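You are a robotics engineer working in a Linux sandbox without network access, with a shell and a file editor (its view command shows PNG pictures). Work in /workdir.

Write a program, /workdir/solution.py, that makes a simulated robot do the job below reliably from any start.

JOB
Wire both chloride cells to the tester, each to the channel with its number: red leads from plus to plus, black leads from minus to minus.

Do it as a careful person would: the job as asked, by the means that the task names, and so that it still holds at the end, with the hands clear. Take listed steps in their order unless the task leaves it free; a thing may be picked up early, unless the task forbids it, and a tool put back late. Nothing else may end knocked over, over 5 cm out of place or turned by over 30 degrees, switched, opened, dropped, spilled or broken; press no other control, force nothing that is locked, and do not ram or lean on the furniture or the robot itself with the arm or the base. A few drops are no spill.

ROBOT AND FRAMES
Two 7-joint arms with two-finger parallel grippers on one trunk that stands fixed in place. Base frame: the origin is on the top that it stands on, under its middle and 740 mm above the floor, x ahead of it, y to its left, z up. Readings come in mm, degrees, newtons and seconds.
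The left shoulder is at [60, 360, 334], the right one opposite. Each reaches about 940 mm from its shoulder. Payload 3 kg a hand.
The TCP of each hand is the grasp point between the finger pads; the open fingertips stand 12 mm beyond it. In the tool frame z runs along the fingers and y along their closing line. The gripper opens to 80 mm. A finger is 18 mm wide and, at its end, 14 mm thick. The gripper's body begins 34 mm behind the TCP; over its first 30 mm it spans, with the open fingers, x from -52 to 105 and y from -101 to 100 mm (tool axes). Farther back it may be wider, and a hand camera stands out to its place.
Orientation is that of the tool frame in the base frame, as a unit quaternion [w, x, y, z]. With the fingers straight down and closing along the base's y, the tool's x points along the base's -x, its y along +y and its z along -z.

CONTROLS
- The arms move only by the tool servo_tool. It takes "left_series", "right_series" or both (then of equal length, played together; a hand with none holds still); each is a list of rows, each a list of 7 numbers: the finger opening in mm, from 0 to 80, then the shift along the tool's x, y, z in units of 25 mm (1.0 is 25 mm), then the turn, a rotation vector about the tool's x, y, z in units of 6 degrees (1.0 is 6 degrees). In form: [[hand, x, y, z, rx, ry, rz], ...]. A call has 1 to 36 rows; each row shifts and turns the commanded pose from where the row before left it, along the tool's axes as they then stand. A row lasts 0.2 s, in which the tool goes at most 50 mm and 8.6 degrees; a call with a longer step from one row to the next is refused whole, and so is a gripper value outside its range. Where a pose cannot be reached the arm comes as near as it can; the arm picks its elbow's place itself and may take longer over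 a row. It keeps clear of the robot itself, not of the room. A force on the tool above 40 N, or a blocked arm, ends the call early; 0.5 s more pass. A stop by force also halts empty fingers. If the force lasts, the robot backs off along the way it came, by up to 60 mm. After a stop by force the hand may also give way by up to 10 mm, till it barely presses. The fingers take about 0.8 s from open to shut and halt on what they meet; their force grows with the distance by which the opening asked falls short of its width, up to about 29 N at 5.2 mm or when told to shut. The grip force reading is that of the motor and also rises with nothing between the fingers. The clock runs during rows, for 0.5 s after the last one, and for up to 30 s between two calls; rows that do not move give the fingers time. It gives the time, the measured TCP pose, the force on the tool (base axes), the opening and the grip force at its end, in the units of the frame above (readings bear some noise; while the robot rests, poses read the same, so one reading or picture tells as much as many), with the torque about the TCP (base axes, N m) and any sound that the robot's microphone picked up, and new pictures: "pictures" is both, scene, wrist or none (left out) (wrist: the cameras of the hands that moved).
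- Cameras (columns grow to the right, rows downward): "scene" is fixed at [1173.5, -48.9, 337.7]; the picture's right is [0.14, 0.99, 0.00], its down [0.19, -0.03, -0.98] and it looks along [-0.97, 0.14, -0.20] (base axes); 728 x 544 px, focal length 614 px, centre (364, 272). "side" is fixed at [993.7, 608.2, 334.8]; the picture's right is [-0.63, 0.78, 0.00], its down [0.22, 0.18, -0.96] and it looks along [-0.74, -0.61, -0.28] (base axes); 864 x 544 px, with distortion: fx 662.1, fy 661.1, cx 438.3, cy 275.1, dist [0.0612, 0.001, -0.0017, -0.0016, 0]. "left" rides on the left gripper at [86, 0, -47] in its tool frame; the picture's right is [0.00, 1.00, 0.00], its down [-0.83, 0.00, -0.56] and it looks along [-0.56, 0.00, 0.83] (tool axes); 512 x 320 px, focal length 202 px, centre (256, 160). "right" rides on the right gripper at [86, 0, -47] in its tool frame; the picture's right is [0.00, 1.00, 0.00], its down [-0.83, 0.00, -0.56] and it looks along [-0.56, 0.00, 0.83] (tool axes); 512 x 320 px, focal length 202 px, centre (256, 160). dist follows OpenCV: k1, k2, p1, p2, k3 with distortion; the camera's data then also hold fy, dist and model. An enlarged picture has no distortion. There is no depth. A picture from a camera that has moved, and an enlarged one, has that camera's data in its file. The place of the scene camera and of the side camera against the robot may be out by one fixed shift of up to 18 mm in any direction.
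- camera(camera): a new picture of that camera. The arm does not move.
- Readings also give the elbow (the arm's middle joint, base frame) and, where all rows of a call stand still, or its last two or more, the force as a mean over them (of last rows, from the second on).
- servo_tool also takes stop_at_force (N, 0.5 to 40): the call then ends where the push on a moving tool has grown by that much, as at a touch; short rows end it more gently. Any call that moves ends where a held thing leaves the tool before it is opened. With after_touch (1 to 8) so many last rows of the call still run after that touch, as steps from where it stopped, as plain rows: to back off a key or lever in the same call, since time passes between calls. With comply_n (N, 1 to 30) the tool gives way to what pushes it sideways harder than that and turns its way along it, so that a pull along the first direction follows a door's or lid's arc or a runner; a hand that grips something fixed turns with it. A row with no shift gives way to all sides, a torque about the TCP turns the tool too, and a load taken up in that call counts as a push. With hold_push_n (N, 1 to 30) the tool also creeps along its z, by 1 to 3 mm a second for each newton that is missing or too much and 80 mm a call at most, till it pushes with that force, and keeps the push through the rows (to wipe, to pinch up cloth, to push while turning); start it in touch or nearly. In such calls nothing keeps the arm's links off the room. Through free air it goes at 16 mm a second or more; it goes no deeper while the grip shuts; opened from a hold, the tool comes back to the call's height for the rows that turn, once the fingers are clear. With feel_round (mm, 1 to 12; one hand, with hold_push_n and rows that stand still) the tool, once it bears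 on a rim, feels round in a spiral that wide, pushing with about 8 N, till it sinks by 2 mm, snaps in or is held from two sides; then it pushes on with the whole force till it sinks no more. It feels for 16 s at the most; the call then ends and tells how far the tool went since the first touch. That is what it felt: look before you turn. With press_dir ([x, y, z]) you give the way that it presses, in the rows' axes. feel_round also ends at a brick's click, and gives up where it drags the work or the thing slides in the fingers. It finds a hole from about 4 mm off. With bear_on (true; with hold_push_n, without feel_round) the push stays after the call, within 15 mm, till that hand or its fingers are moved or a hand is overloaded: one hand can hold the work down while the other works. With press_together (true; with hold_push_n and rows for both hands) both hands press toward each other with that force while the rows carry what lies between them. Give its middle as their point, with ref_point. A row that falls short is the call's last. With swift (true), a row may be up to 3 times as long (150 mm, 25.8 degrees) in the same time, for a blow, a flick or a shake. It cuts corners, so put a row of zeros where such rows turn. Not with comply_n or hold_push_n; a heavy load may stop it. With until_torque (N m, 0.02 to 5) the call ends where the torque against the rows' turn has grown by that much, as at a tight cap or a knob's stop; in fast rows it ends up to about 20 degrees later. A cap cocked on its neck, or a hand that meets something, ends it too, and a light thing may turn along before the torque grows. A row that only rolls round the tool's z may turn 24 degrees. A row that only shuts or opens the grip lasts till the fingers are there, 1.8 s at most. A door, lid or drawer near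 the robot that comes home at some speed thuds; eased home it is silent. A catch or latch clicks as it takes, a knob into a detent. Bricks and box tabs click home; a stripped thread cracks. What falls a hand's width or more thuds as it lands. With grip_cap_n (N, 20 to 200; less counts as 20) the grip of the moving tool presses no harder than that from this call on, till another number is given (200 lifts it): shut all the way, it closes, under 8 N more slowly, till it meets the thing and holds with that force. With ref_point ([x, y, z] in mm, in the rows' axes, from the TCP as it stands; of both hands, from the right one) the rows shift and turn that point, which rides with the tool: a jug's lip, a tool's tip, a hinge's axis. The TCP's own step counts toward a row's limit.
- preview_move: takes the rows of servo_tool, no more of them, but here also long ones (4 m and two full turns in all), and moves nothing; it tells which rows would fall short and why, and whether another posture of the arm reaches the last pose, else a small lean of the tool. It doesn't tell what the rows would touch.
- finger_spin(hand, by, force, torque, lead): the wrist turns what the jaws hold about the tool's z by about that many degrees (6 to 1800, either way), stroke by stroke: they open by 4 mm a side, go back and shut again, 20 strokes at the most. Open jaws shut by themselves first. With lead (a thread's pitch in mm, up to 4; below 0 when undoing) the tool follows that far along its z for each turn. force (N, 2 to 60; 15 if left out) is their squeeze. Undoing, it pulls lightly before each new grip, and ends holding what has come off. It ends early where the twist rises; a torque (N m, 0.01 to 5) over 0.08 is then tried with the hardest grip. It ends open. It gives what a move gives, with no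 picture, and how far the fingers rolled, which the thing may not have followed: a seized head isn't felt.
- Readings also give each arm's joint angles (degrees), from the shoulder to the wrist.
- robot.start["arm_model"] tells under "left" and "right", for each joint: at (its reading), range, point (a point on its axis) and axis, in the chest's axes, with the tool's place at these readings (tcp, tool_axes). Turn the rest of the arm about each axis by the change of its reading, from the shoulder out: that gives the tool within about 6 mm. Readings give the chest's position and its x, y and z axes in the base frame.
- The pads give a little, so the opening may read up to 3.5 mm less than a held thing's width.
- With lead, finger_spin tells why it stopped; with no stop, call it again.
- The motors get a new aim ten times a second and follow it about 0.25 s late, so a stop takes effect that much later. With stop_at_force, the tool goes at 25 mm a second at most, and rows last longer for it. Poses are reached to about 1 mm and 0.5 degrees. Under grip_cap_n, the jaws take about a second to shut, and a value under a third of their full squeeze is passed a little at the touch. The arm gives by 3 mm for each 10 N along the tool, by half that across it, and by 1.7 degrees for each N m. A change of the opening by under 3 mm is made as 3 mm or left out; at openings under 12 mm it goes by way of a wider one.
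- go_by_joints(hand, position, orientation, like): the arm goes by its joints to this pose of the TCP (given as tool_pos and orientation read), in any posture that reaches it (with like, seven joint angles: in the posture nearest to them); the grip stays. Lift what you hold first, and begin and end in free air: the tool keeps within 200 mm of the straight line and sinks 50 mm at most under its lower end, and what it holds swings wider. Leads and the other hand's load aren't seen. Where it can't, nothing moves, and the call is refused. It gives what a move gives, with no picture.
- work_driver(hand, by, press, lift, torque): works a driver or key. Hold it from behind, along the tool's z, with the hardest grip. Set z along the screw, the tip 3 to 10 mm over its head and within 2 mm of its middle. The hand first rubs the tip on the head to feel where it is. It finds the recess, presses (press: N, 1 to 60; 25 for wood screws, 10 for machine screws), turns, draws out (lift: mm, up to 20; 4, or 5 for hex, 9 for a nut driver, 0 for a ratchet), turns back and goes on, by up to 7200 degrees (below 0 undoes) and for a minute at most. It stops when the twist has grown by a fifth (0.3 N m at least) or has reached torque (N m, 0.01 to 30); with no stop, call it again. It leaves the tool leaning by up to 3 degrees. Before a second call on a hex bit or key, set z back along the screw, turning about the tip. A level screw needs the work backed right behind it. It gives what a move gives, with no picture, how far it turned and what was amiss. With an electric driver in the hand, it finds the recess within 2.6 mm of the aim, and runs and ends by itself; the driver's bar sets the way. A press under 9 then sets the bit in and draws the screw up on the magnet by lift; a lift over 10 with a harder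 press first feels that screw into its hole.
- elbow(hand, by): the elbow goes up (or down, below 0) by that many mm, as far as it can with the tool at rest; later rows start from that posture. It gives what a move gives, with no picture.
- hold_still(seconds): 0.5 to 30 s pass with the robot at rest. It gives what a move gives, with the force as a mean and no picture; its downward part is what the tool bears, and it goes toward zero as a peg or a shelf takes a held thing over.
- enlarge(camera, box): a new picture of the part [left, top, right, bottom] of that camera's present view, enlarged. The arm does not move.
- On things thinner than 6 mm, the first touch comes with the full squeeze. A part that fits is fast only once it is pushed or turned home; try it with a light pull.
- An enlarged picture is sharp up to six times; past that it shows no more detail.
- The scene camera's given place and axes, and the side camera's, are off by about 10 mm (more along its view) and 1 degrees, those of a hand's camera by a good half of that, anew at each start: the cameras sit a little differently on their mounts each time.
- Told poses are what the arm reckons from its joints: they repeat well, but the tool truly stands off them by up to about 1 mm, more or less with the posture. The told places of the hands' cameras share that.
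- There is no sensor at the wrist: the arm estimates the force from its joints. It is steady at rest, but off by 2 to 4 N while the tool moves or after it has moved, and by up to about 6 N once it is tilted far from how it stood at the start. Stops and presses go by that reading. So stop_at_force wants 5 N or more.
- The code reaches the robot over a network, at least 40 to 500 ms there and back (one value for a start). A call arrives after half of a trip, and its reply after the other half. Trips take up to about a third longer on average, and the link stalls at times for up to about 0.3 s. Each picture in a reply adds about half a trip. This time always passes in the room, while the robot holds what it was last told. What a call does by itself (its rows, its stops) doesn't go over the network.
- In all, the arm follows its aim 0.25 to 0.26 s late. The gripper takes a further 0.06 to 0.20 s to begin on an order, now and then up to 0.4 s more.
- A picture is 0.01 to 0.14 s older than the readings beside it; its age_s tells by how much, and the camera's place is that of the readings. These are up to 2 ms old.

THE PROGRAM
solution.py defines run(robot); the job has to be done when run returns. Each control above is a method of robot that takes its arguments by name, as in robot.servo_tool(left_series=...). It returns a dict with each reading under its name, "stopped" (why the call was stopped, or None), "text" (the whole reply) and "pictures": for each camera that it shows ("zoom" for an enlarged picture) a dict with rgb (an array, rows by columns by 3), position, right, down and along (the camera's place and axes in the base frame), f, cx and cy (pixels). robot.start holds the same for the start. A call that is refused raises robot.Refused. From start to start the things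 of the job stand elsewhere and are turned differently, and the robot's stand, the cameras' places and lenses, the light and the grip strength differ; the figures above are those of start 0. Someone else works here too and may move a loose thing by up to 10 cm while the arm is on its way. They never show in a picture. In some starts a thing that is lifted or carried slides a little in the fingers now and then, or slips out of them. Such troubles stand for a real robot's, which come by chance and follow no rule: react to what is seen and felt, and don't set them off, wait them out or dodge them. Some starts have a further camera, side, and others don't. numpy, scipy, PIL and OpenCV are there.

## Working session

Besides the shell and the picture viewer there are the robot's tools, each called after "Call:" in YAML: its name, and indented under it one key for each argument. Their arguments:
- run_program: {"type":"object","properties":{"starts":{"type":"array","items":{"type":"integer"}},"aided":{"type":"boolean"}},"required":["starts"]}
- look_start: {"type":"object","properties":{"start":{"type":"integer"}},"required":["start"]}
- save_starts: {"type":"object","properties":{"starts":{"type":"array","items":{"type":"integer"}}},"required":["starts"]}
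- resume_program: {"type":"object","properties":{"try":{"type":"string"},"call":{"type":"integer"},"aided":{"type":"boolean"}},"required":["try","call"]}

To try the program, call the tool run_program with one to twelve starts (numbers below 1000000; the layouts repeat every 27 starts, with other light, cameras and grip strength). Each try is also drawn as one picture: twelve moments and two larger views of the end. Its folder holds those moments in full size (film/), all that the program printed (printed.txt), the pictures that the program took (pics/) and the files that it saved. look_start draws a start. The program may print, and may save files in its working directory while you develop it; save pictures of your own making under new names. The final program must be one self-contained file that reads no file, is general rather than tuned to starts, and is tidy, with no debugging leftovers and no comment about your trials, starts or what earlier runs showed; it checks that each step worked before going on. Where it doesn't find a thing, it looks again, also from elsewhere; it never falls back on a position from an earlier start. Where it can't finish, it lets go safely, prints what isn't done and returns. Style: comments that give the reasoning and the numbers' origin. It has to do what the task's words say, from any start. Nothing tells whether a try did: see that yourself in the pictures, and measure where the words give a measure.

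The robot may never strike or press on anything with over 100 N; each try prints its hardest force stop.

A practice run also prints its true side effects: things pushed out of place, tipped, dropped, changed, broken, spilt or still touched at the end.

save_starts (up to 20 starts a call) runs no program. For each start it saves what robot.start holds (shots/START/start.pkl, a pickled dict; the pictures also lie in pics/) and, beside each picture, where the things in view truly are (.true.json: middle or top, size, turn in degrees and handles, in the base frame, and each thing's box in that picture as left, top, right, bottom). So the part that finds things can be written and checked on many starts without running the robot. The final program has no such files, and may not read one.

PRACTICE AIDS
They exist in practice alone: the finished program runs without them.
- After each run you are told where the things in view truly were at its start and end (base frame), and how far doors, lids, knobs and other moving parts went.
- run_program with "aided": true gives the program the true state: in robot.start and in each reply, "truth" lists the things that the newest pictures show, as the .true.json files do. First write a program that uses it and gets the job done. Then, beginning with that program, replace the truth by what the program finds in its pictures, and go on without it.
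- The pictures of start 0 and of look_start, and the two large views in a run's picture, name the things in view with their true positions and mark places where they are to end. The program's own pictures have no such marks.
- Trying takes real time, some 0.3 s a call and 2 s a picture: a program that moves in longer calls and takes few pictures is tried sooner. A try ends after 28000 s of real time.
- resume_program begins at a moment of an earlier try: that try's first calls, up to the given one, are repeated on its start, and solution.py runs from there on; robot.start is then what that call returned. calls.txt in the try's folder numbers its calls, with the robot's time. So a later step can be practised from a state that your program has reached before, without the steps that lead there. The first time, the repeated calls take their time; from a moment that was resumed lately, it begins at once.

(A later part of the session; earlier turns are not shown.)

View /workdir/tmp/v.png

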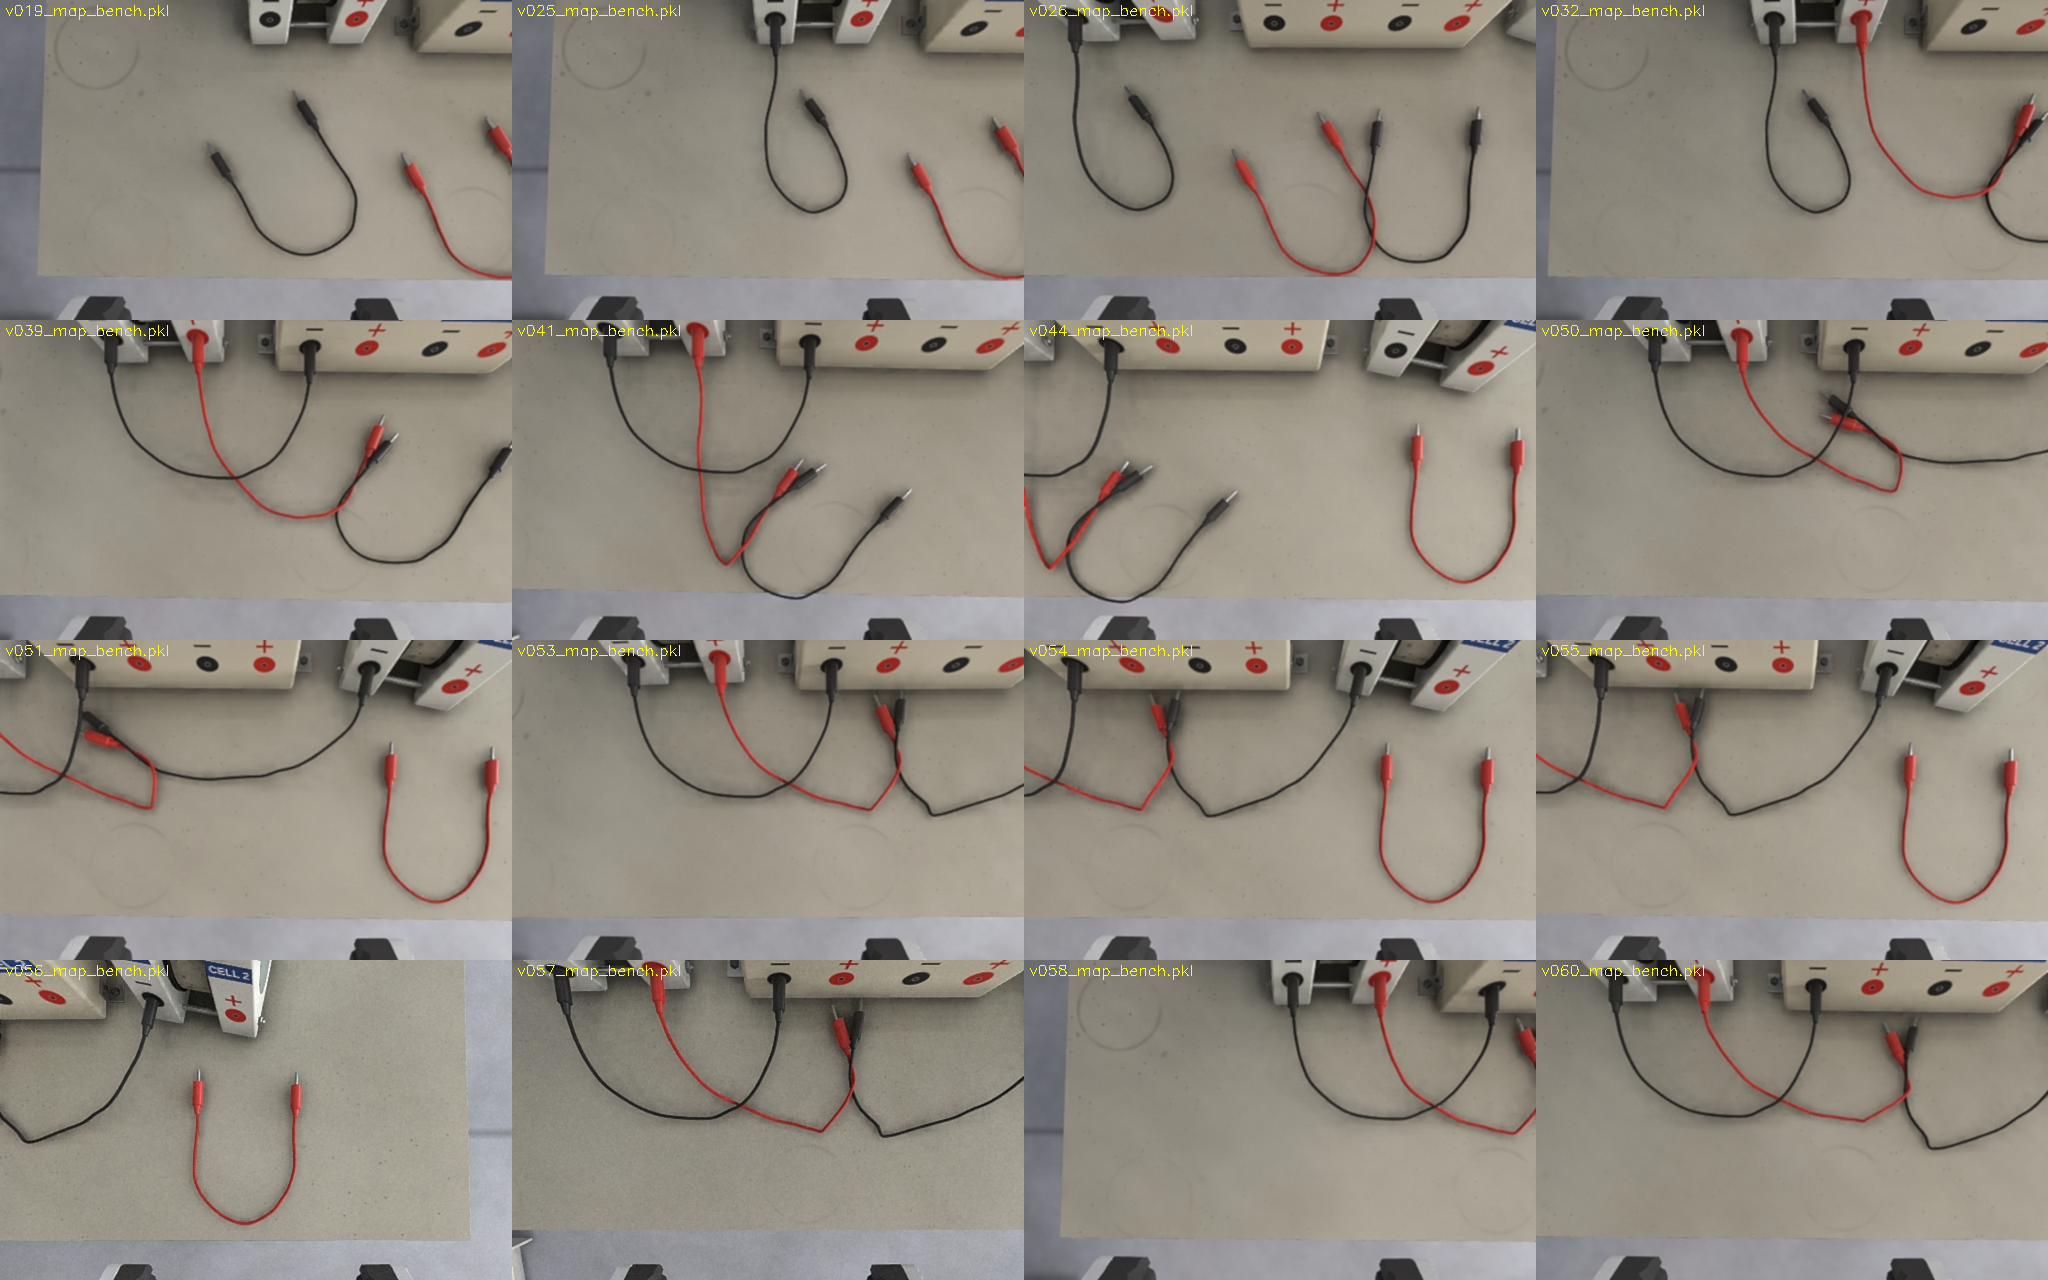

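```bash
cd /workdir && wc -l src/*.py && cat src/e_station.py
```

```text
  135 src/a_head.py
  243 src/b_vision.py
  231 src/c_leads.py
  196 src/d_motion.py
  260 src/e_station.py
  524 src/f_job.py
 1589 total


# ----------------------------------------------------------------------------------- job

GRIP_BACK = 24.0             # the fingertips take a plug's body this far behind its front
GRIP_OPENING = 24.0          # 5 mm of play on either side of a plug
PLUG_WIDTHS = (10.4, 13.6)   # the opening on a plug: its 13 mm, less the give of the pads
TWIST = 4.0                  # of a plug in its socket; that swings the hand's body by 6 mm
FOOTPRINT = (-17, 15), (-27, 28)             # of the open fingers up to a plug's height: along, across
SNAG = 13.0                  # a carried lead may pull this hard; 18 N would drag a cell along
PROUD = 1.8                  # a plug that has not snapped in stands 3.5 mm out; pictures err by 1 mm
# Offsets (sideways, up) at which to feel for a hole: a honeycomb whose cells the hole covers.
SEARCH = ((0, 0), (-1.7, -1), (1.7, 1), (1.7, -1), (-1.7, 1), (0, -2), (0, 2))


@dataclass(eq=False)
class Port:
    """A socket that is to get a plug."""
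    name: str
    housing: Housing
    index: int
    seated: bool = False

    def plug(self, gap=0.0):
        """A plug in line with the socket, its body's front so far from the face."""
        front = self.housing.socket(self.index) + gap * heading(self.housing.yaw)
        return Plug(COLOURS[self.index % 2], front, self.housing.yaw)


@dataclass(eq=False)
class Wire:
    """A connection to make: its two ports, in the order of their y, and where its lead lay."""
    colour: str
    ports: list
    spot: np.ndarray = None
    clearings: int = 0       # how often other plugs were taken out of its way

    @property
    def seated(self):
        return [port for port in self.ports if port.seated]

    @property
    def middle(self):
        return np.mean([port.plug(100).front for port in self.ports], 0)

    @property
    def done(self):
        return len(self.seated) == 2

    @property
    def cell(self):
        return next(port.housing for port in self.ports if port.housing.build is CELL)

    def beyond_loop(self, point):
        """How far a point lies outside the loop in which the cord lies once both plugs are in.

        The stiff cord forms two legs and a half circle, and loses 7 mm by sagging to the bench.
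        """
        first, second = (port.plug().at(BODY + BOOT) for port in self.ports)
        axes = turn("z", self.cell.yaw / 2)
        radius = abs((second - first) @ axes[:, 1]) / 2
        out, aside, _ = (point - (first + second) / 2) @ axes
        return np.hypot(max(out - (CORD - np.pi * radius) / 2 + 7, 0), aside) - radius

    def spares(self, plug):
        """By how much the loop misses a lying plug and the fingers that come to take it."""
        return min(self.beyond_loop(plug.at(-PIN)) - 20, self.beyond_loop(plug.at(GRIP_BACK)) - 38)


def holding(plug):
    """The hand's pose when it holds a plug that is placed like this."""
    return Pose.pinching(plug.at(GRIP_BACK), plug.yaw).moved(UP * (plug.front[2] - BODY_RADIUS))


def taking(plug):
    """Roughly the pose for taking a lying plug, to choose the arm by."""
    return holding(Plug(plug.colour, plug.front, np.clip(plug.yaw, -60, 60)))


def carrying(plug, front):
    """The same for a plug whose front is known to lie here in the tool frame."""
    pose = Pose(plug.front, plug.yaw)
    return pose.moved(-pose.axes @ front)


def shifted(cell, change):
    """A cell with its middle shifted and turned by (x, y, degrees)."""
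    yaw = cell.yaw + change[2]
    return Housing(CELL, [*(cell.middle + CELL.depth / 2 * heading(yaw))[:2] + change[:2], yaw])


def change_between(before, after):
    return np.array([*(after.middle - before.middle)[:2], after.yaw - before.yaw])


class Station:
    """What stands on the bench, and how the arms get about between it."""

    def __init__(self, robot):
        self.arms = [Arm(robot, "right", -1), Arm(robot, "left", 1)]
        self.arm = None      # the one at work; the other is parked
        self.tester = None
        self.cells = []
        self.wires = []

    @property
    def housings(self):
        return [h for h in (self.tester, *self.cells) if h is not None]

    @property
    def ports(self):
        return [port for wire in self.wires for port in wire.ports]

    def obstacles(self, without=None):
        found = []
        for housing in self.housings:
            sides = [housing.build.sockets[p.index] for p in self.ports if p.housing is housing and p.seated]
            plugs = [([0, s - 8, SOCKET_Z - 7], [BODY + 5, s + 8, SOCKET_Z + 7]) for s in sides]
            if housing is not without:
                found.append((housing, np.array(housing.blocks() + plugs, float)))
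        return found

    def room(self, pose, opening=GRIP_OPENING, without=None):
        return clearance(pose.place(hand_points(opening)), self.obstacles(without))

    def use(self, arm):
        if self.arm is not arm:
            self.park()
            self.arm = arm

    def park(self):
        if self.arm is not None:
            self.travel(self.arm.parking)
            self.arm = None

    def arm_for(self, *poses):
        """The arm at work if it reaches all these poses with some to spare, else the better one."""
        spare = {arm: min(arm.spare_reach(pose) for pose in poses) for arm in self.arms}
        best = max(self.arms, key=lambda arm: min(spare[arm], 60) + 45 * (arm is self.arm and spare[arm] > 0))
        return best if spare[best] > -10 else None

    def travel(self, goal, step=40.0, ceiling=260.0):
        """Go to a pose above the leads, straight if that is clear, else further out or higher up."""
        arm = self.arm
        start, goal_above = arm.pose.raised_to(TRAVEL_Z), goal.raised_to(TRAVEL_Z)
        opening = max(arm.opening, arm.width)
        needed = min(12.0, self.room(start, opening) - 1, self.room(goal_above, opening) - 1)
        for out, height in itertools.product((0, 30, 60, 100, 140), (TRAVEL_Z, ceiling)):
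            middle = [p.moved(out * heading(0)).raised_to(height) for p in (start, goal_above)]
            for way in ([goal_above], [middle[0], goal_above], [middle[1], goal_above], [*middle, goal_above]):
                poses = [p for a, b in zip([start, *way], way) for p in a.steps_to(b, 15.0)]
                if all(self.room(p, opening) >= needed and arm.spare_reach(p) > -15 for p in poses):
                    return arm.move(start, *way, goal, step=step, force=SNAG if arm.opening == 0 else None)
        raise Trouble("there is no clear way for the hand")

    def search(self, stations):
        """Look at the row of housings from these places along the bench, one after the other."""
        for y in stations:
            pose = Pose.with_camera_at([455, y, 275], 0, 58)
            if self.arm.spare_reach(pose) > 0:
                self.travel(pose)
                view = self.arm.look()
                yield view, [housing for _, housing in find_housings(view)]

    def calibrate_camera(self):
        """Four pictures of the tester, turned toward this arm as far as its reach demands."""
        arm, tester = self.arm, self.tester
        for shift in np.linspace(0, 1, 5) * arm.side:
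            aim = tester.place([0, 60 * shift, 65])
            poses = [Pose.with_camera_at(aim + out * heading(yaw) + up * UP, yaw, lean)
                     for out, up, bearing, lean in ((155, 205, 30 * arm.side, 55), (150, 205, 0, 60),
                                                    (155, 205, -30 * arm.side, 55), (85, 215, 0, 36))
                     for yaw in [tester.yaw + bearing + 25 * shift]]
            if min(map(arm.spare_reach, poses)) > 10:
                break
        views = []
        for pose in poses:
            self.travel(pose)
            views.append(arm.look(tester.place([0, 0, 65]), 1.5))
        arm.mount, fitted = calibrate(views, tester)
        tester.pose = fitted.pose
        return views

    def face_view(self, housing):
        """A close picture of a cell's face, to which its pose is fitted."""
        for swing in (0, 20, -20, 40, -40):
            yaw = housing.yaw + swing
            pose = Pose.with_camera_at(housing.place([0, 0, 240]) + 130 * heading(yaw), yaw, 58)
            if self.arm.spare_reach(pose) > 0 and self.room(pose, self.arm.opening) > 15:
                self.travel(pose)
                view = self.arm.look(housing.place([0, 0, 80]), 1.8)
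                fitted = fit_housing(view, housing, 12)
                if fitted:
                    housing.pose = fitted.pose
                    return view
        return None

    def find_cell(self, side):
        """The cell on this side of the tester and a close picture of it."""
        middle = self.tester.pose[1]
        # With the hand's room between them, a cell's middle is about 260 mm from the tester's.
        for _, housings in self.search(middle + side * np.array([260, 340, 180, 440])):
            for cell in housings:
                if cell.build is CELL and side * (cell.pose[1] - middle) > TESTER.half_width:
                    view = self.face_view(cell)
                    if view:
                        return cell, view
        raise Trouble("a cell was not found")

    def find_tester(self):
        for arm in self.arms:
            self.use(arm)
            for _, housings in self.search(arm.side * np.array([60, 220, -80, 380])):
                for housing in housings:
                    if housing.build is TESTER:
                        self.tester = housing
                        try:
                            return self.calibrate_camera()
                        except Trouble:
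                            self.tester = None
        raise Trouble("the tester was not found")

    def survey(self):
        """Calibrate both cameras, find the housings and read which cell belongs to which channel."""
        self.arm, self.tester, self.cells = None, None, []
        for arm in sorted(self.arms, key=lambda a: -a.side * a.pose.position[1]):
            arm.move(arm.pose.raised_to(arm.parking.position[2]), arm.parking)
        views = self.find_tester()
        cell_twos, first = {}, self.arm
        for arm in sorted(self.arms, key=lambda a: a is not first):
            if arm is not first:
                self.use(arm)
                views += self.calibrate_camera()
            cell, view = self.find_cell(arm.side)
            self.cells.append(cell)
            cell_twos[cell] = sum(looks_like_two(view, cell, side) for side in (-1, 1))
        channel_twos = {side: sum(looks_like_two(view, self.tester, side) for view in views) for side in (-1, 1)}
        for number, cell, side in zip((1, 2), sorted(cell_twos, key=cell_twos.get), sorted(channel_twos, key=channel_twos.get)):
            for index, (colour, pole) in enumerate(zip(COLOURS, ("minus", "plus"))):
                ports = [Port(f"cell {number} {pole}", cell, index),
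                         Port(f"channel {number} {pole}", self.tester, index + 1 + side)]
                self.wires.append(Wire(colour, sorted(ports, key=lambda port: port.plug().front[1])))

    def hidden(self):
        """What hides the bench in a picture: housings, seated plugs and the fingers."""
        return self.arm.finger_shadows() + [housing.place(corners(low - 2, high + 2))
                                            for housing, boxes in self.obstacles() for low, high in boxes]

    def map_bench(self, stations):
        """From straight above, with the fingers beyond the bench's edge as far as the reach allows."""
        bench = BenchMap()
        for y in sorted(stations, key=lambda y: abs(y - self.arm.pose.position[1]) if self.arm else y):
            poses = [Pose.with_camera_at([x, y, 330], 0, lean) for x, lean in ((520, 36), (490, 30), (460, 24))]
            arm = self.arm_for(poses[-1])
            if arm:
                self.use(arm)
                arm.opening = 80.0
                self.travel(next((p for p in poses if arm.spare_reach(p) > 0), poses[-1]))
                bench.add(arm.look(np.array([430, y, 0.0]), 1.3), self.hidden())
        return bench
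```

```bash
cd /workdir && sed -n 1,330p src/f_job.py
```

```text
class Job(Station):
    """Wiring, plug by plug.  Each attempt starts from a fresh look at the bench."""

    def __init__(self, robot):
        super().__init__(robot)
        self.moved_by_us = {}    # for each cell, as (x, y, degrees)
        self.before_touch = {}
        self.mistaken = []       # places where a close look showed no plug
        self.bad_grips = []      # poses in which a pinch failed

    # -- moving a cell

    def socket_room(self, cell, others=None):
        """The hand's least distance from the other housings while it plugs into this cell."""
        points, others = hand_points(GRIP_OPENING), others or self.obstacles(without=cell)
        return min(clearance(holding(Port("", cell, index).plug(gap)).place(points), others)
                   for gap in (-3, 20, 45) for index in (0, 1))

    def roomy_pose(self, cell):
        """The nearest pose of a cell that lets the hand, which is 204 mm wide, past the tester."""
        others = self.obstacles(without=cell)
        shell = np.vstack([surface(*box) for box in cell.blocks()])
        least = min(clearance(cell.place(shell), others) - 1, 5.0)
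        changes = grid(np.arange(0, 101, 4), np.arange(-48, 49, 4), np.arange(-45, 46, 3))
        shares = np.c_[length(changes[:, :2]) / 50, np.abs(changes[:, 2]) / 30]     # of what may stay
        for change in changes[np.argsort(shares.max(1) + 0.2 * shares.sum(1))]:
            if (self.socket_room(shifted(cell, change), others) > 11 and
                    all(clearance(shifted(cell, k * change).place(shell), others) > least for k in (0.3, 0.6, 1))):
                return shifted(cell, change)
        raise Trouble("no place for the cell leaves room for the hand")

    def touch(self, housing):
        """Call before pushing on a housing: its next measured move is then put down to us."""
        self.before_touch.setdefault(housing, Housing(housing.build, housing.pose))

    def measured(self, housing):
        if housing in self.before_touch and housing.build is CELL:
            change = change_between(self.before_touch.pop(housing), housing)
            self.moved_by_us[housing] = self.moved_by_us.get(housing, 0) + change

    def relocate(self, cell):
        """Measure a cell anew, and search for it if it is no longer where it was."""
        self.use(self.arm_for(*(holding(Port("", cell, index).plug(60)) for index in (0, 1))) or self.arm)
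        if not self.face_view(cell):
            cell.pose = self.find_cell(np.sign(cell.pose[1] - self.tester.pose[1]))[0].pose
        self.measured(cell)

    def drag(self, cell, goal):
        """Slide a cell to a goal by the top front edge of its block nearer to the tester."""
        self.touch(cell)
        side = CELL.sockets[int(cell.pose[1] < self.tester.pose[1])]
        start, end = (Pose(h.place([-1, side, CELL.height - 1]), h.yaw, 35.0) for h in (cell, goal))
        self.use(self.arm_for(start, end) or self.arm)
        arm = self.arm
        arm.opening = 62.0
        self.travel(start.backed(35))
        try:
            if arm.nudge(start.position - arm.pose.position, 5.0, force=10):
                raise Trouble("the fingers met the cell")
            arm.grip(0)
            if abs(arm.width - 45) > 5:
                raise Trouble("the fingers missed the cell's block")
            # Pushed this high up, a cell tips onto an edge and wedges; 3 mm of lift, which the
            # arm's give turns into 10 N, lets the edge under the hand run free.
            arm.move(*(pose.moved(3 * UP) for pose in [start, *start.steps_to(end, 4.0, 1.5)]), end)
        finally:
            if arm.opening == 0:         # the cell has gone as far as the hand
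                held = Housing(CELL, [*arm.pose.position[:2], arm.pose.yaw])
                cell.pose = np.array([*held.place([1, -side, 0])[:2], held.yaw])
            arm.grip(62)
            arm.move(arm.pose.backed(45), step=15.0)
            self.relocate(cell)

    def make_room(self, cell):
        for _ in range(4):
            if self.socket_room(cell) > 6:
                return
            self.relocate(cell)
            self.drag(cell, self.roomy_pose(cell))
        raise Trouble("the cell does not move clear of the tester")

    def displacement(self, cell):
        """Our move of a cell as a share of the 50 mm and 30 degrees that may stay."""
        change = self.moved_by_us.get(cell, np.zeros(3))
        return max(length(change[:2]) / 50, abs(change[2]) / 30)

    def put_back(self, cell):
        """Slide a cell back until it is well within what may stay; pictures err by 2 mm and 1 degree."""
        if self.displacement(cell) > 0.9:
            self.relocate(cell)
            self.drag(cell, shifted(cell, self.moved_by_us[cell] * (0.6 / self.displacement(cell) - 1)))
        if self.displacement(cell) > 0.9:
            raise Trouble("a cell is not back in its place")

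    # -- finding a lead

    def lying(self, bench, colour):
        return [plug for plug in bench.plugs(colour) if all(length(plug.front - place) > 8 for place in self.mistaken)]

    def loose_ends(self, bench, wire):
        """The lying plugs on this map that belong to the wire's lead, or [] if that is in doubt."""
        twin = next(w for w in self.wires if w.colour == wire.colour and w is not wire)
        loose = self.lying(bench, wire.colour)[:6]
        if twin.done:
            return loose[:2 - len(wire.seated)]
        owners = [None] * len(loose) + [w for w in (wire, twin) for _ in w.seated]
        ends = loose + [port.plug() for w in (wire, twin) for port in w.seated]
        leads = {}
        for pair in bench.pairs(ends):
            owner = next((owners[k] for k in pair if owners[k]), None)
            if owner is None:    # an untouched lead goes to the wire to which it lies nearer
                spot = np.mean([ends[k].front for k in pair], 0)
                owner = min((w for w in (wire, twin) if not w.seated), key=lambda w: length(w.spot - spot), default=None)
            leads.setdefault(owner, pair)
        if wire in leads:
            return [loose[k] for k in leads[wire] if k < len(loose)]
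        if twin in leads and len(bench.views) > 1:
            return [plug for k, plug in enumerate(loose) if k not in leads[twin]][:2 - len(wire.seated)]
        return []

    def whole_bench(self, offset=0.0):
        return self.map_bench(self.tester.pose[1] + offset + np.array([-330, -110, 110, 330]))

    def allot_leads(self):
        """Of the two leads of a colour, each goes to the wire on its side of the bench."""
        bench = self.whole_bench()
        for colour in COLOURS:
            wires = sorted((w for w in self.wires if w.colour == colour), key=lambda w: w.middle[1])
            plugs = bench.plugs(colour)[:6]
            spots = [np.mean([plugs[k].front for k in pair], 0) for pair in bench.pairs(plugs)[:2]]
            for k, wire in enumerate(wires):
                wire.spot = sorted(spots, key=lambda spot: spot[1])[k] if len(spots) == 2 else wire.middle

    def find_lead(self, wire):
        near = np.mean([wire.spot[1]] + [port.plug().front[1] for port in wire.seated])
        for look in (lambda: self.map_bench([near]), self.whole_bench, lambda: self.whole_bench(110.0)):
            bench = look()
            plugs = self.loose_ends(bench, wire)
            if plugs:
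                wire.spot = np.mean([plug.front for plug in plugs], 0)
                return bench, plugs
        self.mistaken.clear()
        raise Trouble(f"a {wire.colour} lead was not found")

    def in_the_way(self, bench, wire):
        """Another lead's plug that the next plug of this wire would trap under its loop, and its wire."""
        for colour in COLOURS if wire.seated else ():
            owners = [w for w in self.wires if w.colour == colour and not w.done]
            for plug in self.lying(bench, colour)[:2 * len(owners)]:
                owner = min(owners, key=lambda w: length(w.spot - plug.front))
                if owner is not wire and wire.spares(plug) < 0:
                    return plug, owner
        return None, None

    # -- taking a plug

    def can_pinch(self, pose):
        fresh = all(length(pose.position - bad.position) > 6 or abs(pose.yaw - bad.yaw) > 12 for bad in self.bad_grips)
        return (fresh and abs(pose.yaw) < 100 and self.arm_for(pose) is not None
                and min(map(self.room, (pose, pose.backed(40), pose.raised_to(TRAVEL_Z)))) > 4)

    def plug_grip(self, bench, plug):
        """The best pose in which to take a plug for plugging, if the fingers fit round it.

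        The flat pads turn a plug into line as they close, so the hand may come askew.
        """
        foreign = bench.foreign(plug)
        # A cord across the pin would be lifted and slide back onto the fingers.
        if bench.cover(foreign, plug.front, plug.yaw, (-PIN - 5, 8), (-12, 13)) > 25:
            return None
        for skew, back in itertools.product((0, 10, -10, 20, -20, 30, -30), GRIP_BACK + np.array([0, -3, 2])):
            pose = Pose.pinching(plug.at(back), plug.yaw + skew)
            if bench.cover(foreign, plug.at(back), pose.yaw, *FOOTPRINT) < 20 and self.can_pinch(pose):
                return pose
        return None

    def tug_grip(self, bench, plug):
        """Where to take a lead in order to move its plug.

        Near the plug is best, for there the stiff cord steers it, but never inside a loop,
        which would catch on the fingers.  Returns the pose, the distance from the plug's
        front, the hand's yaw against the lead's, and the pull that frees it of cords on top.
        """
        foreign, cord = bench.foreign(plug), bench.follow(plug)[0][0]
        places = [(back, plug.at(back), plug.yaw) for back in (-22, -12, -2, 8, 18, 26)]
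        places += [(BODY + BOOT + k * bench.STEP, np.array([*cord[k], 0]), yaw_of(cord[k + 1] - cord[k - 1]))
                   for k in range(2, 32, 2)]
        grips, pull = [], 0.0
        for back, point, yaw in places:
            looped = any(wire.beyond_loop(point) < 10 for wire in self.wires if wire.done)
            for skew, flip, lean in itertools.product((0, 15, -15, 30, -30), (0, 180), (0.0, 20.0, LEAN)) if back > 0 else ():
                cost = (3 * bench.cover(foreign, point, yaw + skew, *FOOTPRINT) + abs(back - 18) + 300 * looped
                        + abs(skew) / 2 + flip / 9 + abs(lean - 20) / 4)
                grips.append((cost, Pose.pinching(point, wrap(yaw + skew + flip), lean), back, flip, pull * heading(yaw)))
            if bench.cover(foreign, point, yaw, (-5, 6), (-12, 13)) > 15:
                pull = back + PIN + 20
        for _, pose, *grip in sorted(grips, key=lambda grip: grip[0]):
            if self.can_pinch(pose):
                return pose, *grip
        self.bad_grips.clear()
        raise Trouble("the fingers fit nowhere on the lead")

    def pinch(self, pose, widths):
        """Come down until the fingertips touch the bench, and close on something of these widths."""
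        arm = self.arm
        arm.opening = GRIP_OPENING
        self.travel(pose.moved(10 * UP), step=25.0)
        touched = arm.nudge(pose.position - 6 * UP - arm.pose.position, 2.5, force=6)
        if touched and arm.pose.position[2] < pose.position[2] + 3:
            arm.grip(0)
            if widths[0] < arm.width < widths[1]:
                return
        self.bad_grips.append(pose)
        self.let_go()
        raise Trouble("the fingers did not get hold of the lead")

    def let_go(self):
        """Open and draw back along the fingers, so that a cord that lies on them slides off."""
        self.arm.grip(GRIP_OPENING)
        self.arm.move(self.arm.pose.backed(40), step=10.0)

    def free_place(self, bench, wire, near, back, yaw, lean):
        """The hand's pose for laying a plug, facing the housings, in a clear place close to near.

        The hand holds the lead back mm from the plug's front and is to end at this yaw and lean.
        """
        places, ink = [], sum(bench.ink.values()) + 0.3 * (1 - bench.seen)
        loops = [w for w in self.wires if w.seated and w is not wire]
        for x, y in grid(np.arange(340, 540, 14), near[1] + np.arange(-224, 225, 14)):
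            plug = Plug(wire.colour, np.array([x, y, BODY_RADIUS]), 0.0)
            span = max([length(port.plug().at(BODY + BOOT) - plug.at(BODY + BOOT)) for port in wire.seated], default=0)
            # The cord needs 90 mm for its two bends, and the bench ends at 590 mm.
            if span < CORD - 90 and x + back < 570:
                # When let go, a plug springs up to 25 mm aside.
                trapped = sum(max(25 - loop.spares(plug), 0) for loop in loops)
                cost = bench.cover(ink, plug.front, 0, (-20, 60), (-36, 37)) / 2 + length(plug.front[:2] - near[:2])
                places.append((cost + 10 * trapped, plug))
        for _, plug in sorted(places, key=lambda place: place[0]):
            pose = Pose.pinching(plug.at(back), yaw, lean)
            if min(self.room(holding(plug)), self.room(pose)) > 25 and self.arm.spare_reach(pose) > 0:
                wire.spot = plug.front
                return pose
        raise Trouble("there is no free place for a plug")

    def set_down(self, pose):
        """Lay what the fingers hold on the bench, drawing it out straight, and let go."""
        arm = self.arm
        try:
            self.travel(pose.moved([-15, 0, 18]), step=20.0, ceiling=TRAVEL_Z)
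            arm.nudge(pose.position + 2 * UP - arm.pose.position, 3.0, force=6)
        except Trouble:
            arm.nudge((pose.position[2] + 2 - arm.pose.position[2]) * UP, 3.0, force=6)
            raise
        finally:
            self.let_go()

    def tug(self, bench, wire, plug):
        """Move a plug that is covered, askew, hemmed in or in the way to where it can be taken."""
        pose, back, flip, pull = self.tug_grip(bench, plug)
        self.use(self.arm_for(pose))
        aim = min((port.plug().front[1] for port in wire.ports if not port.seated), key=lambda y: abs(y - plug.front[1]))
        near = np.array([np.clip(plug.front[0], 420, 470), np.clip(aim, plug.front[1] - 300, plug.front[1] + 300)])
        goal = self.free_place(bench, wire, near, back, np.sign(pose.yaw) * flip / 2, pose.lean)
        shares = [k for k in (1.0, 0.7, 0.4) if self.can_pinch(pose.moved(k * pull))] if pull.any() else []
        self.pinch(pose, (2, 25))
        if shares:
            self.arm.nudge(shares[0] * pull + 5 * UP, 6.0, force=SNAG)
        self.set_down(goal)

    def hover_look(self, bench, plug):
        """A close look on the way to a plug, which may have been moved meanwhile.

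        Returns the plug, and whether it shows clearly enough to take it for plugging.
        """
        arm = self.arm
        arm.opening = 80.0
        poses = [Pose.pinching(plug.at(GRIP_BACK), share * np.clip(plug.yaw, -60, 60), lean).moved(lift * UP)
                 for lift, lean in ((75, LEAN), (130, 30.0), (190, 30.0)) for share in (1, 0.5, 0)]
        pose = next((p for p in poses if self.room(p, arm.opening) > 10 and arm.spare_reach(p) > 0), None)
        if pose is None:
            return plug, False
        self.travel(pose)
        view = arm.look(plug.at(BODY / 2), 1.6)
        bench.add(view, self.hidden())
        for seen in bench.plugs(plug.colour):
            if length(seen.at(BODY / 2) - plug.at(BODY / 2)) < 15:
                fitted = fit_plug(view, seen, 4)
                return fitted or seen, bool(fitted) or seen.score > 0.9
        self.mistaken.append(plug.front)
        raise Trouble("the plug is not where it was seen")

    # -- plugging in

    def follow_housing(self, housing):
        """Fit a housing to a picture from here."""
        view = self.arm.look()
        fitted = fit_housing(view, housing, 8) or fit_housing(view, housing, 24)
        if fitted is None:
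            raise Trouble("a housing is not where it was seen")
        housing.pose = fitted.pose
        self.measured(housing)

    def line_up(self, port, front):
        """Hold the pin 4 mm before a socket, going by close pictures of socket and plug.

        front tells where the plug's front should lie in the tool frame; the measured place
        is returned with the hand's pose for it.
        """
        arm = self.arm
        self.travel(carrying(port.plug(PIN + 42), front).raised_to(TRAVEL_Z), step=20.0, ceiling=TRAVEL_Z)
        self.follow_housing(port.housing)
        if port.housing is not self.tester and self.socket_room(port.housing) < 3:
            raise Trouble("the hand no longer fits before the cell")
        arm.move(carrying(port.plug(PIN + 8), front), step=10.0, force=SNAG)
        held = Plug(port.plug().colour, arm.pose.place(front), arm.pose.yaw)
        seen = fit_held(arm.look(held.at(8), 3.0), held) if arm.width > 9 else None
        if seen is None or length(seen - held.front) > 7:
            raise Trouble("the plug has slipped in the fingers")
        return front + (seen - held.front) @ arm.axes

    def depth(self, port, front):
        """How far the pin of the held plug is in a socket."""
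        return PIN - port.housing.local(self.arm.pose.place(front))[0]

    def find_hole(self, port, front):
        """Feel for the hole with a light push; a hard one beside it would tilt the plug."""
        arm, out = self.arm, heading(port.housing.yaw)
        for aside, up in SEARCH:
```

```bash
cd /workdir && sed -n 330,524p src/f_job.py
```

```text
        for aside, up in SEARCH:
            start = carrying(port.plug(PIN + 4), front).moved(aside * heading(port.housing.yaw + 90) + up * UP)
            arm.settle(start)
            # A stop relaxes the arm, so a pin that only rubbed in the hole goes on at a second push.
            for _ in range(2):
                arm.nudge((self.depth(port, front) - 12) * out, 2.0, force=8)
                if not 1.5 < self.depth(port, front) < 8:
                    break
            if self.depth(port, front) > 4.5:
                return
            arm.move(start, step=5.0)
        raise Trouble("the pin does not find the hole")

    def push_home(self, port, front):
        """Push the held plug, twisting it to and fro under the load; tells whether it snapped in.

        The socket's spring takes 12 N.  Friction on the pin can double that, but vanishes
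        along the pin while it turns, which keeps the push below the 18 N that slide a cell.
        """
        arm, out = self.arm, heading(port.housing.yaw)
        for level in (12.0, 14.0, 16.0, 18.0):
            for _ in range(5):
                missing = level - arm.read("contact_force") @ out
                if missing < 1 or self.depth(port, front) > PIN + 3:
                    break
                # Arm and pads give 1 mm to 2 N, and the leaning hand rises by a sixth of that.
                arm.nudge(min(missing / 2, 4.0) * (-out - UP / 6), 2.0)
                if arm.heard("snap"):
                    return True
            arm.twist(out, front, TWIST)
            if arm.heard("snap"):
                return True
        return False

    def draw_out(self, port, front):
        """Pull the held plug out of its socket if that takes less force than drags a cell along."""
        out = heading(port.housing.yaw)
        for _ in range(4):
            if not self.arm.nudge((self.depth(port, front) + 10) * out, 3.0, force=9):
                return True
            self.arm.twist(out, front, TWIST)
        return False

    def lay_back(self, bench, wire, port):
        """Put the plug in the hand on the bench, where it will settle for a new grip."""
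        arm = self.arm
        arm.nudge(25 * heading(arm.pose.yaw), 4.0, force=SNAG)
        wire.spot = port.plug(110).front
        try:
            place = self.free_place(bench, wire, wire.spot, GRIP_BACK, 0.0, LEAN)
        except Trouble:
            place = Pose.pinching(arm.pose.position + 40 * heading(arm.pose.yaw), arm.pose.yaw)
        self.set_down(place)

    def insert(self, bench, wire, port, front):
        """Put the plug in the hand into a port, or else lay it back on the bench."""
        try:
            front = self.line_up(port, front)
            self.touch(port.housing)
            self.find_hole(port, front)
            # From 11 mm on a pin stays in when let go, and goes home from a new grip.
            if not self.push_home(port, front) and self.depth(port, front) < 11 and self.draw_out(port, front):
                raise Trouble("the pin jams in the socket's mouth")
        except Trouble:
            self.lay_back(bench, wire, port)
            raise
        port.seated = True
        self.let_go()

    def inspect(self, port):
        """How far the plug in a socket stands proud, or None if there is none."""
        pose = holding(port.plug(PIN + 42)).raised_to(TRAVEL_Z + 10)
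        self.use(self.arm_for(pose) or self.arm)
        self.arm.opening = GRIP_OPENING
        self.travel(pose)
        self.follow_housing(port.housing)
        return gap_at(self.arm.look(port.plug().at(20), 3.0), port.plug())

    def push_again(self, port, gap):
        """Take a plug that stands proud where it is: the socket has set it straight."""
        arm, pose = self.arm, holding(port.plug(gap))
        self.touch(port.housing)
        self.travel(pose.moved(20 * UP), step=20.0)
        try:
            if arm.nudge(pose.position - arm.pose.position, 3.0, force=10):
                raise Trouble("the fingers met something at the socket")
            arm.settle(pose)
            arm.grip(0)
            if arm.width < PLUG_WIDTHS[0]:
                port.seated = False
                raise Trouble(f"there is no plug at {port.name}")
            self.push_home(port, (port.plug(gap).front - arm.pose.position) @ arm.axes)
        finally:
            self.let_go()

    def confirm(self, port):
        """See that a plug is home, and push it home if it is not."""
        for _ in range(4):
            gap = self.inspect(port)
            if gap is not None and gap < PROUD:
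                return
            # Where the picture shows no plug, the fingers tell if there really is none.
            self.push_again(port, gap or 0.0)
        raise Trouble(f"the plug at {port.name} does not go home")

    def plug_in(self, bench, wire, plugs):
        """One attempt at the next plug of a wire."""
        ports = [port for port in wire.ports if not port.seated]
        if len(plugs) == 2:      # keep their order, so that the cord gets no twist
            plugs.sort(key=lambda plug: plug.front[1])
            # The plug left lying is disturbed least if the two end about 150 mm apart,
            # and it should lie clear of the loops that are about to be closed.
            choices = sorted(zip(plugs, ports, plugs[::-1]), key=lambda c: (
                any(w.spares(c[2]) < 0 for w in self.wires if w.seated), abs(length(c[1].plug().front - c[2].front) - 150)))
        else:
            choices = [(plugs[0], min(ports, key=lambda port: length(port.plug().front - plugs[0].front)))]
        plug, port = max(choices, key=lambda c: self.plug_grip(bench, c[0]) is not None)[:2]
        arm = self.arm_for(taking(plug), holding(port.plug()), holding(port.plug(PIN + 42)))
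        self.use(arm or self.arm_for(taking(plug)) or self.arm)
        plug, clear = self.hover_look(bench, plug)
        pose = self.plug_grip(bench, plug) if clear and arm else None
        if pose is None or arm.spare_reach(pose) < -10:
            return self.tug(bench, wire, plug)
        self.pinch(pose, PLUG_WIDTHS)
        tips = pose.place([-9.0, 0, 12])
        front = tips + BODY_RADIUS * UP - length(tips[:2] - plug.front[:2]) * heading(pose.yaw)
        self.insert(bench, wire, port, (front - arm.pose.position) @ arm.axes)
        self.confirm(port)

    # -- the whole job

    @staticmethod
    def attempt(tries, step, *arguments):
        """Take a step, again after each trouble; tells whether it worked in the end."""
        for _ in range(tries):
            try:
                step(*arguments)
                return True
            except Trouble as trouble:
                print(f"{step.__name__}: {trouble}")
        return False

    def advance(self, wire, may_wait=True):
        """One step toward connecting a wire.

        A closed loop hangs in the air and is fast at both ends.  A plug taken from under it
        would hook it over the fingers, so what it will cover is first plugged in or moved.
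        """
        self.make_room(wire.cell)
        bench, plugs = self.find_lead(wire)
        plug, other = self.in_the_way(bench, wire) if wire.clearings < 6 else (None, None)
        if plug is None:
            return self.plug_in(bench, wire, plugs)
        wire.clearings += 1
        if may_wait and self.in_the_way(bench, other)[0] is None:
            return self.advance(other, may_wait=False)
        self.use(self.arm_for(taking(plug)) or self.arm)
        self.tug(bench, other, self.hover_look(bench, plug)[0])

    def connect(self, wire):
        """Both plugs of a wire, beginning with a look at its cell, which may have been moved."""
        self.relocate(wire.cell)
        for _ in range(8):
            if not wire.done:
                self.advance(wire)
        if not wire.done:
            raise Trouble(f"the {wire.colour} lead does not come to lie well")

    def work(self):
        """Returns what is left undone."""
        if not (self.attempt(3, self.survey) and self.attempt(3, self.allot_leads)):
            return ["all four leads"]
        side = self.arm.side
        for _ in range(3):
            for wire in sorted(self.wires, key=lambda w: -side * w.middle[1]):
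                self.attempt(6, self.connect, wire)
            # Later work may have tugged at a plug that was home.
            unsure = [port for wire in sorted(self.wires, key=lambda w: side * w.middle[1]) for port in wire.seated
                      if not self.attempt(1, self.confirm, port)]
            if not unsure and all(wire.done for wire in self.wires):
                break
        undone = [f"the plug at {port.name}" for port in self.ports if not port.seated or port in unsure]
        return undone + ["putting a cell back" for cell in self.cells if not self.attempt(3, self.put_back, cell)]

    def withdraw(self):
        """Every step lets go by itself, so the hand at work only has to leave."""
        if not self.attempt(2, self.park):
            self.arm.move(self.arm.pose.raised_to(self.arm.parking.position[2]), step=10.0)


def run(robot):
    job = Job(robot)
    undone = job.work()
    job.attempt(1, job.withdraw)
    print("Not done: " + ", ".join(undone) if undone else "Both cells are wired to their channels.")
```

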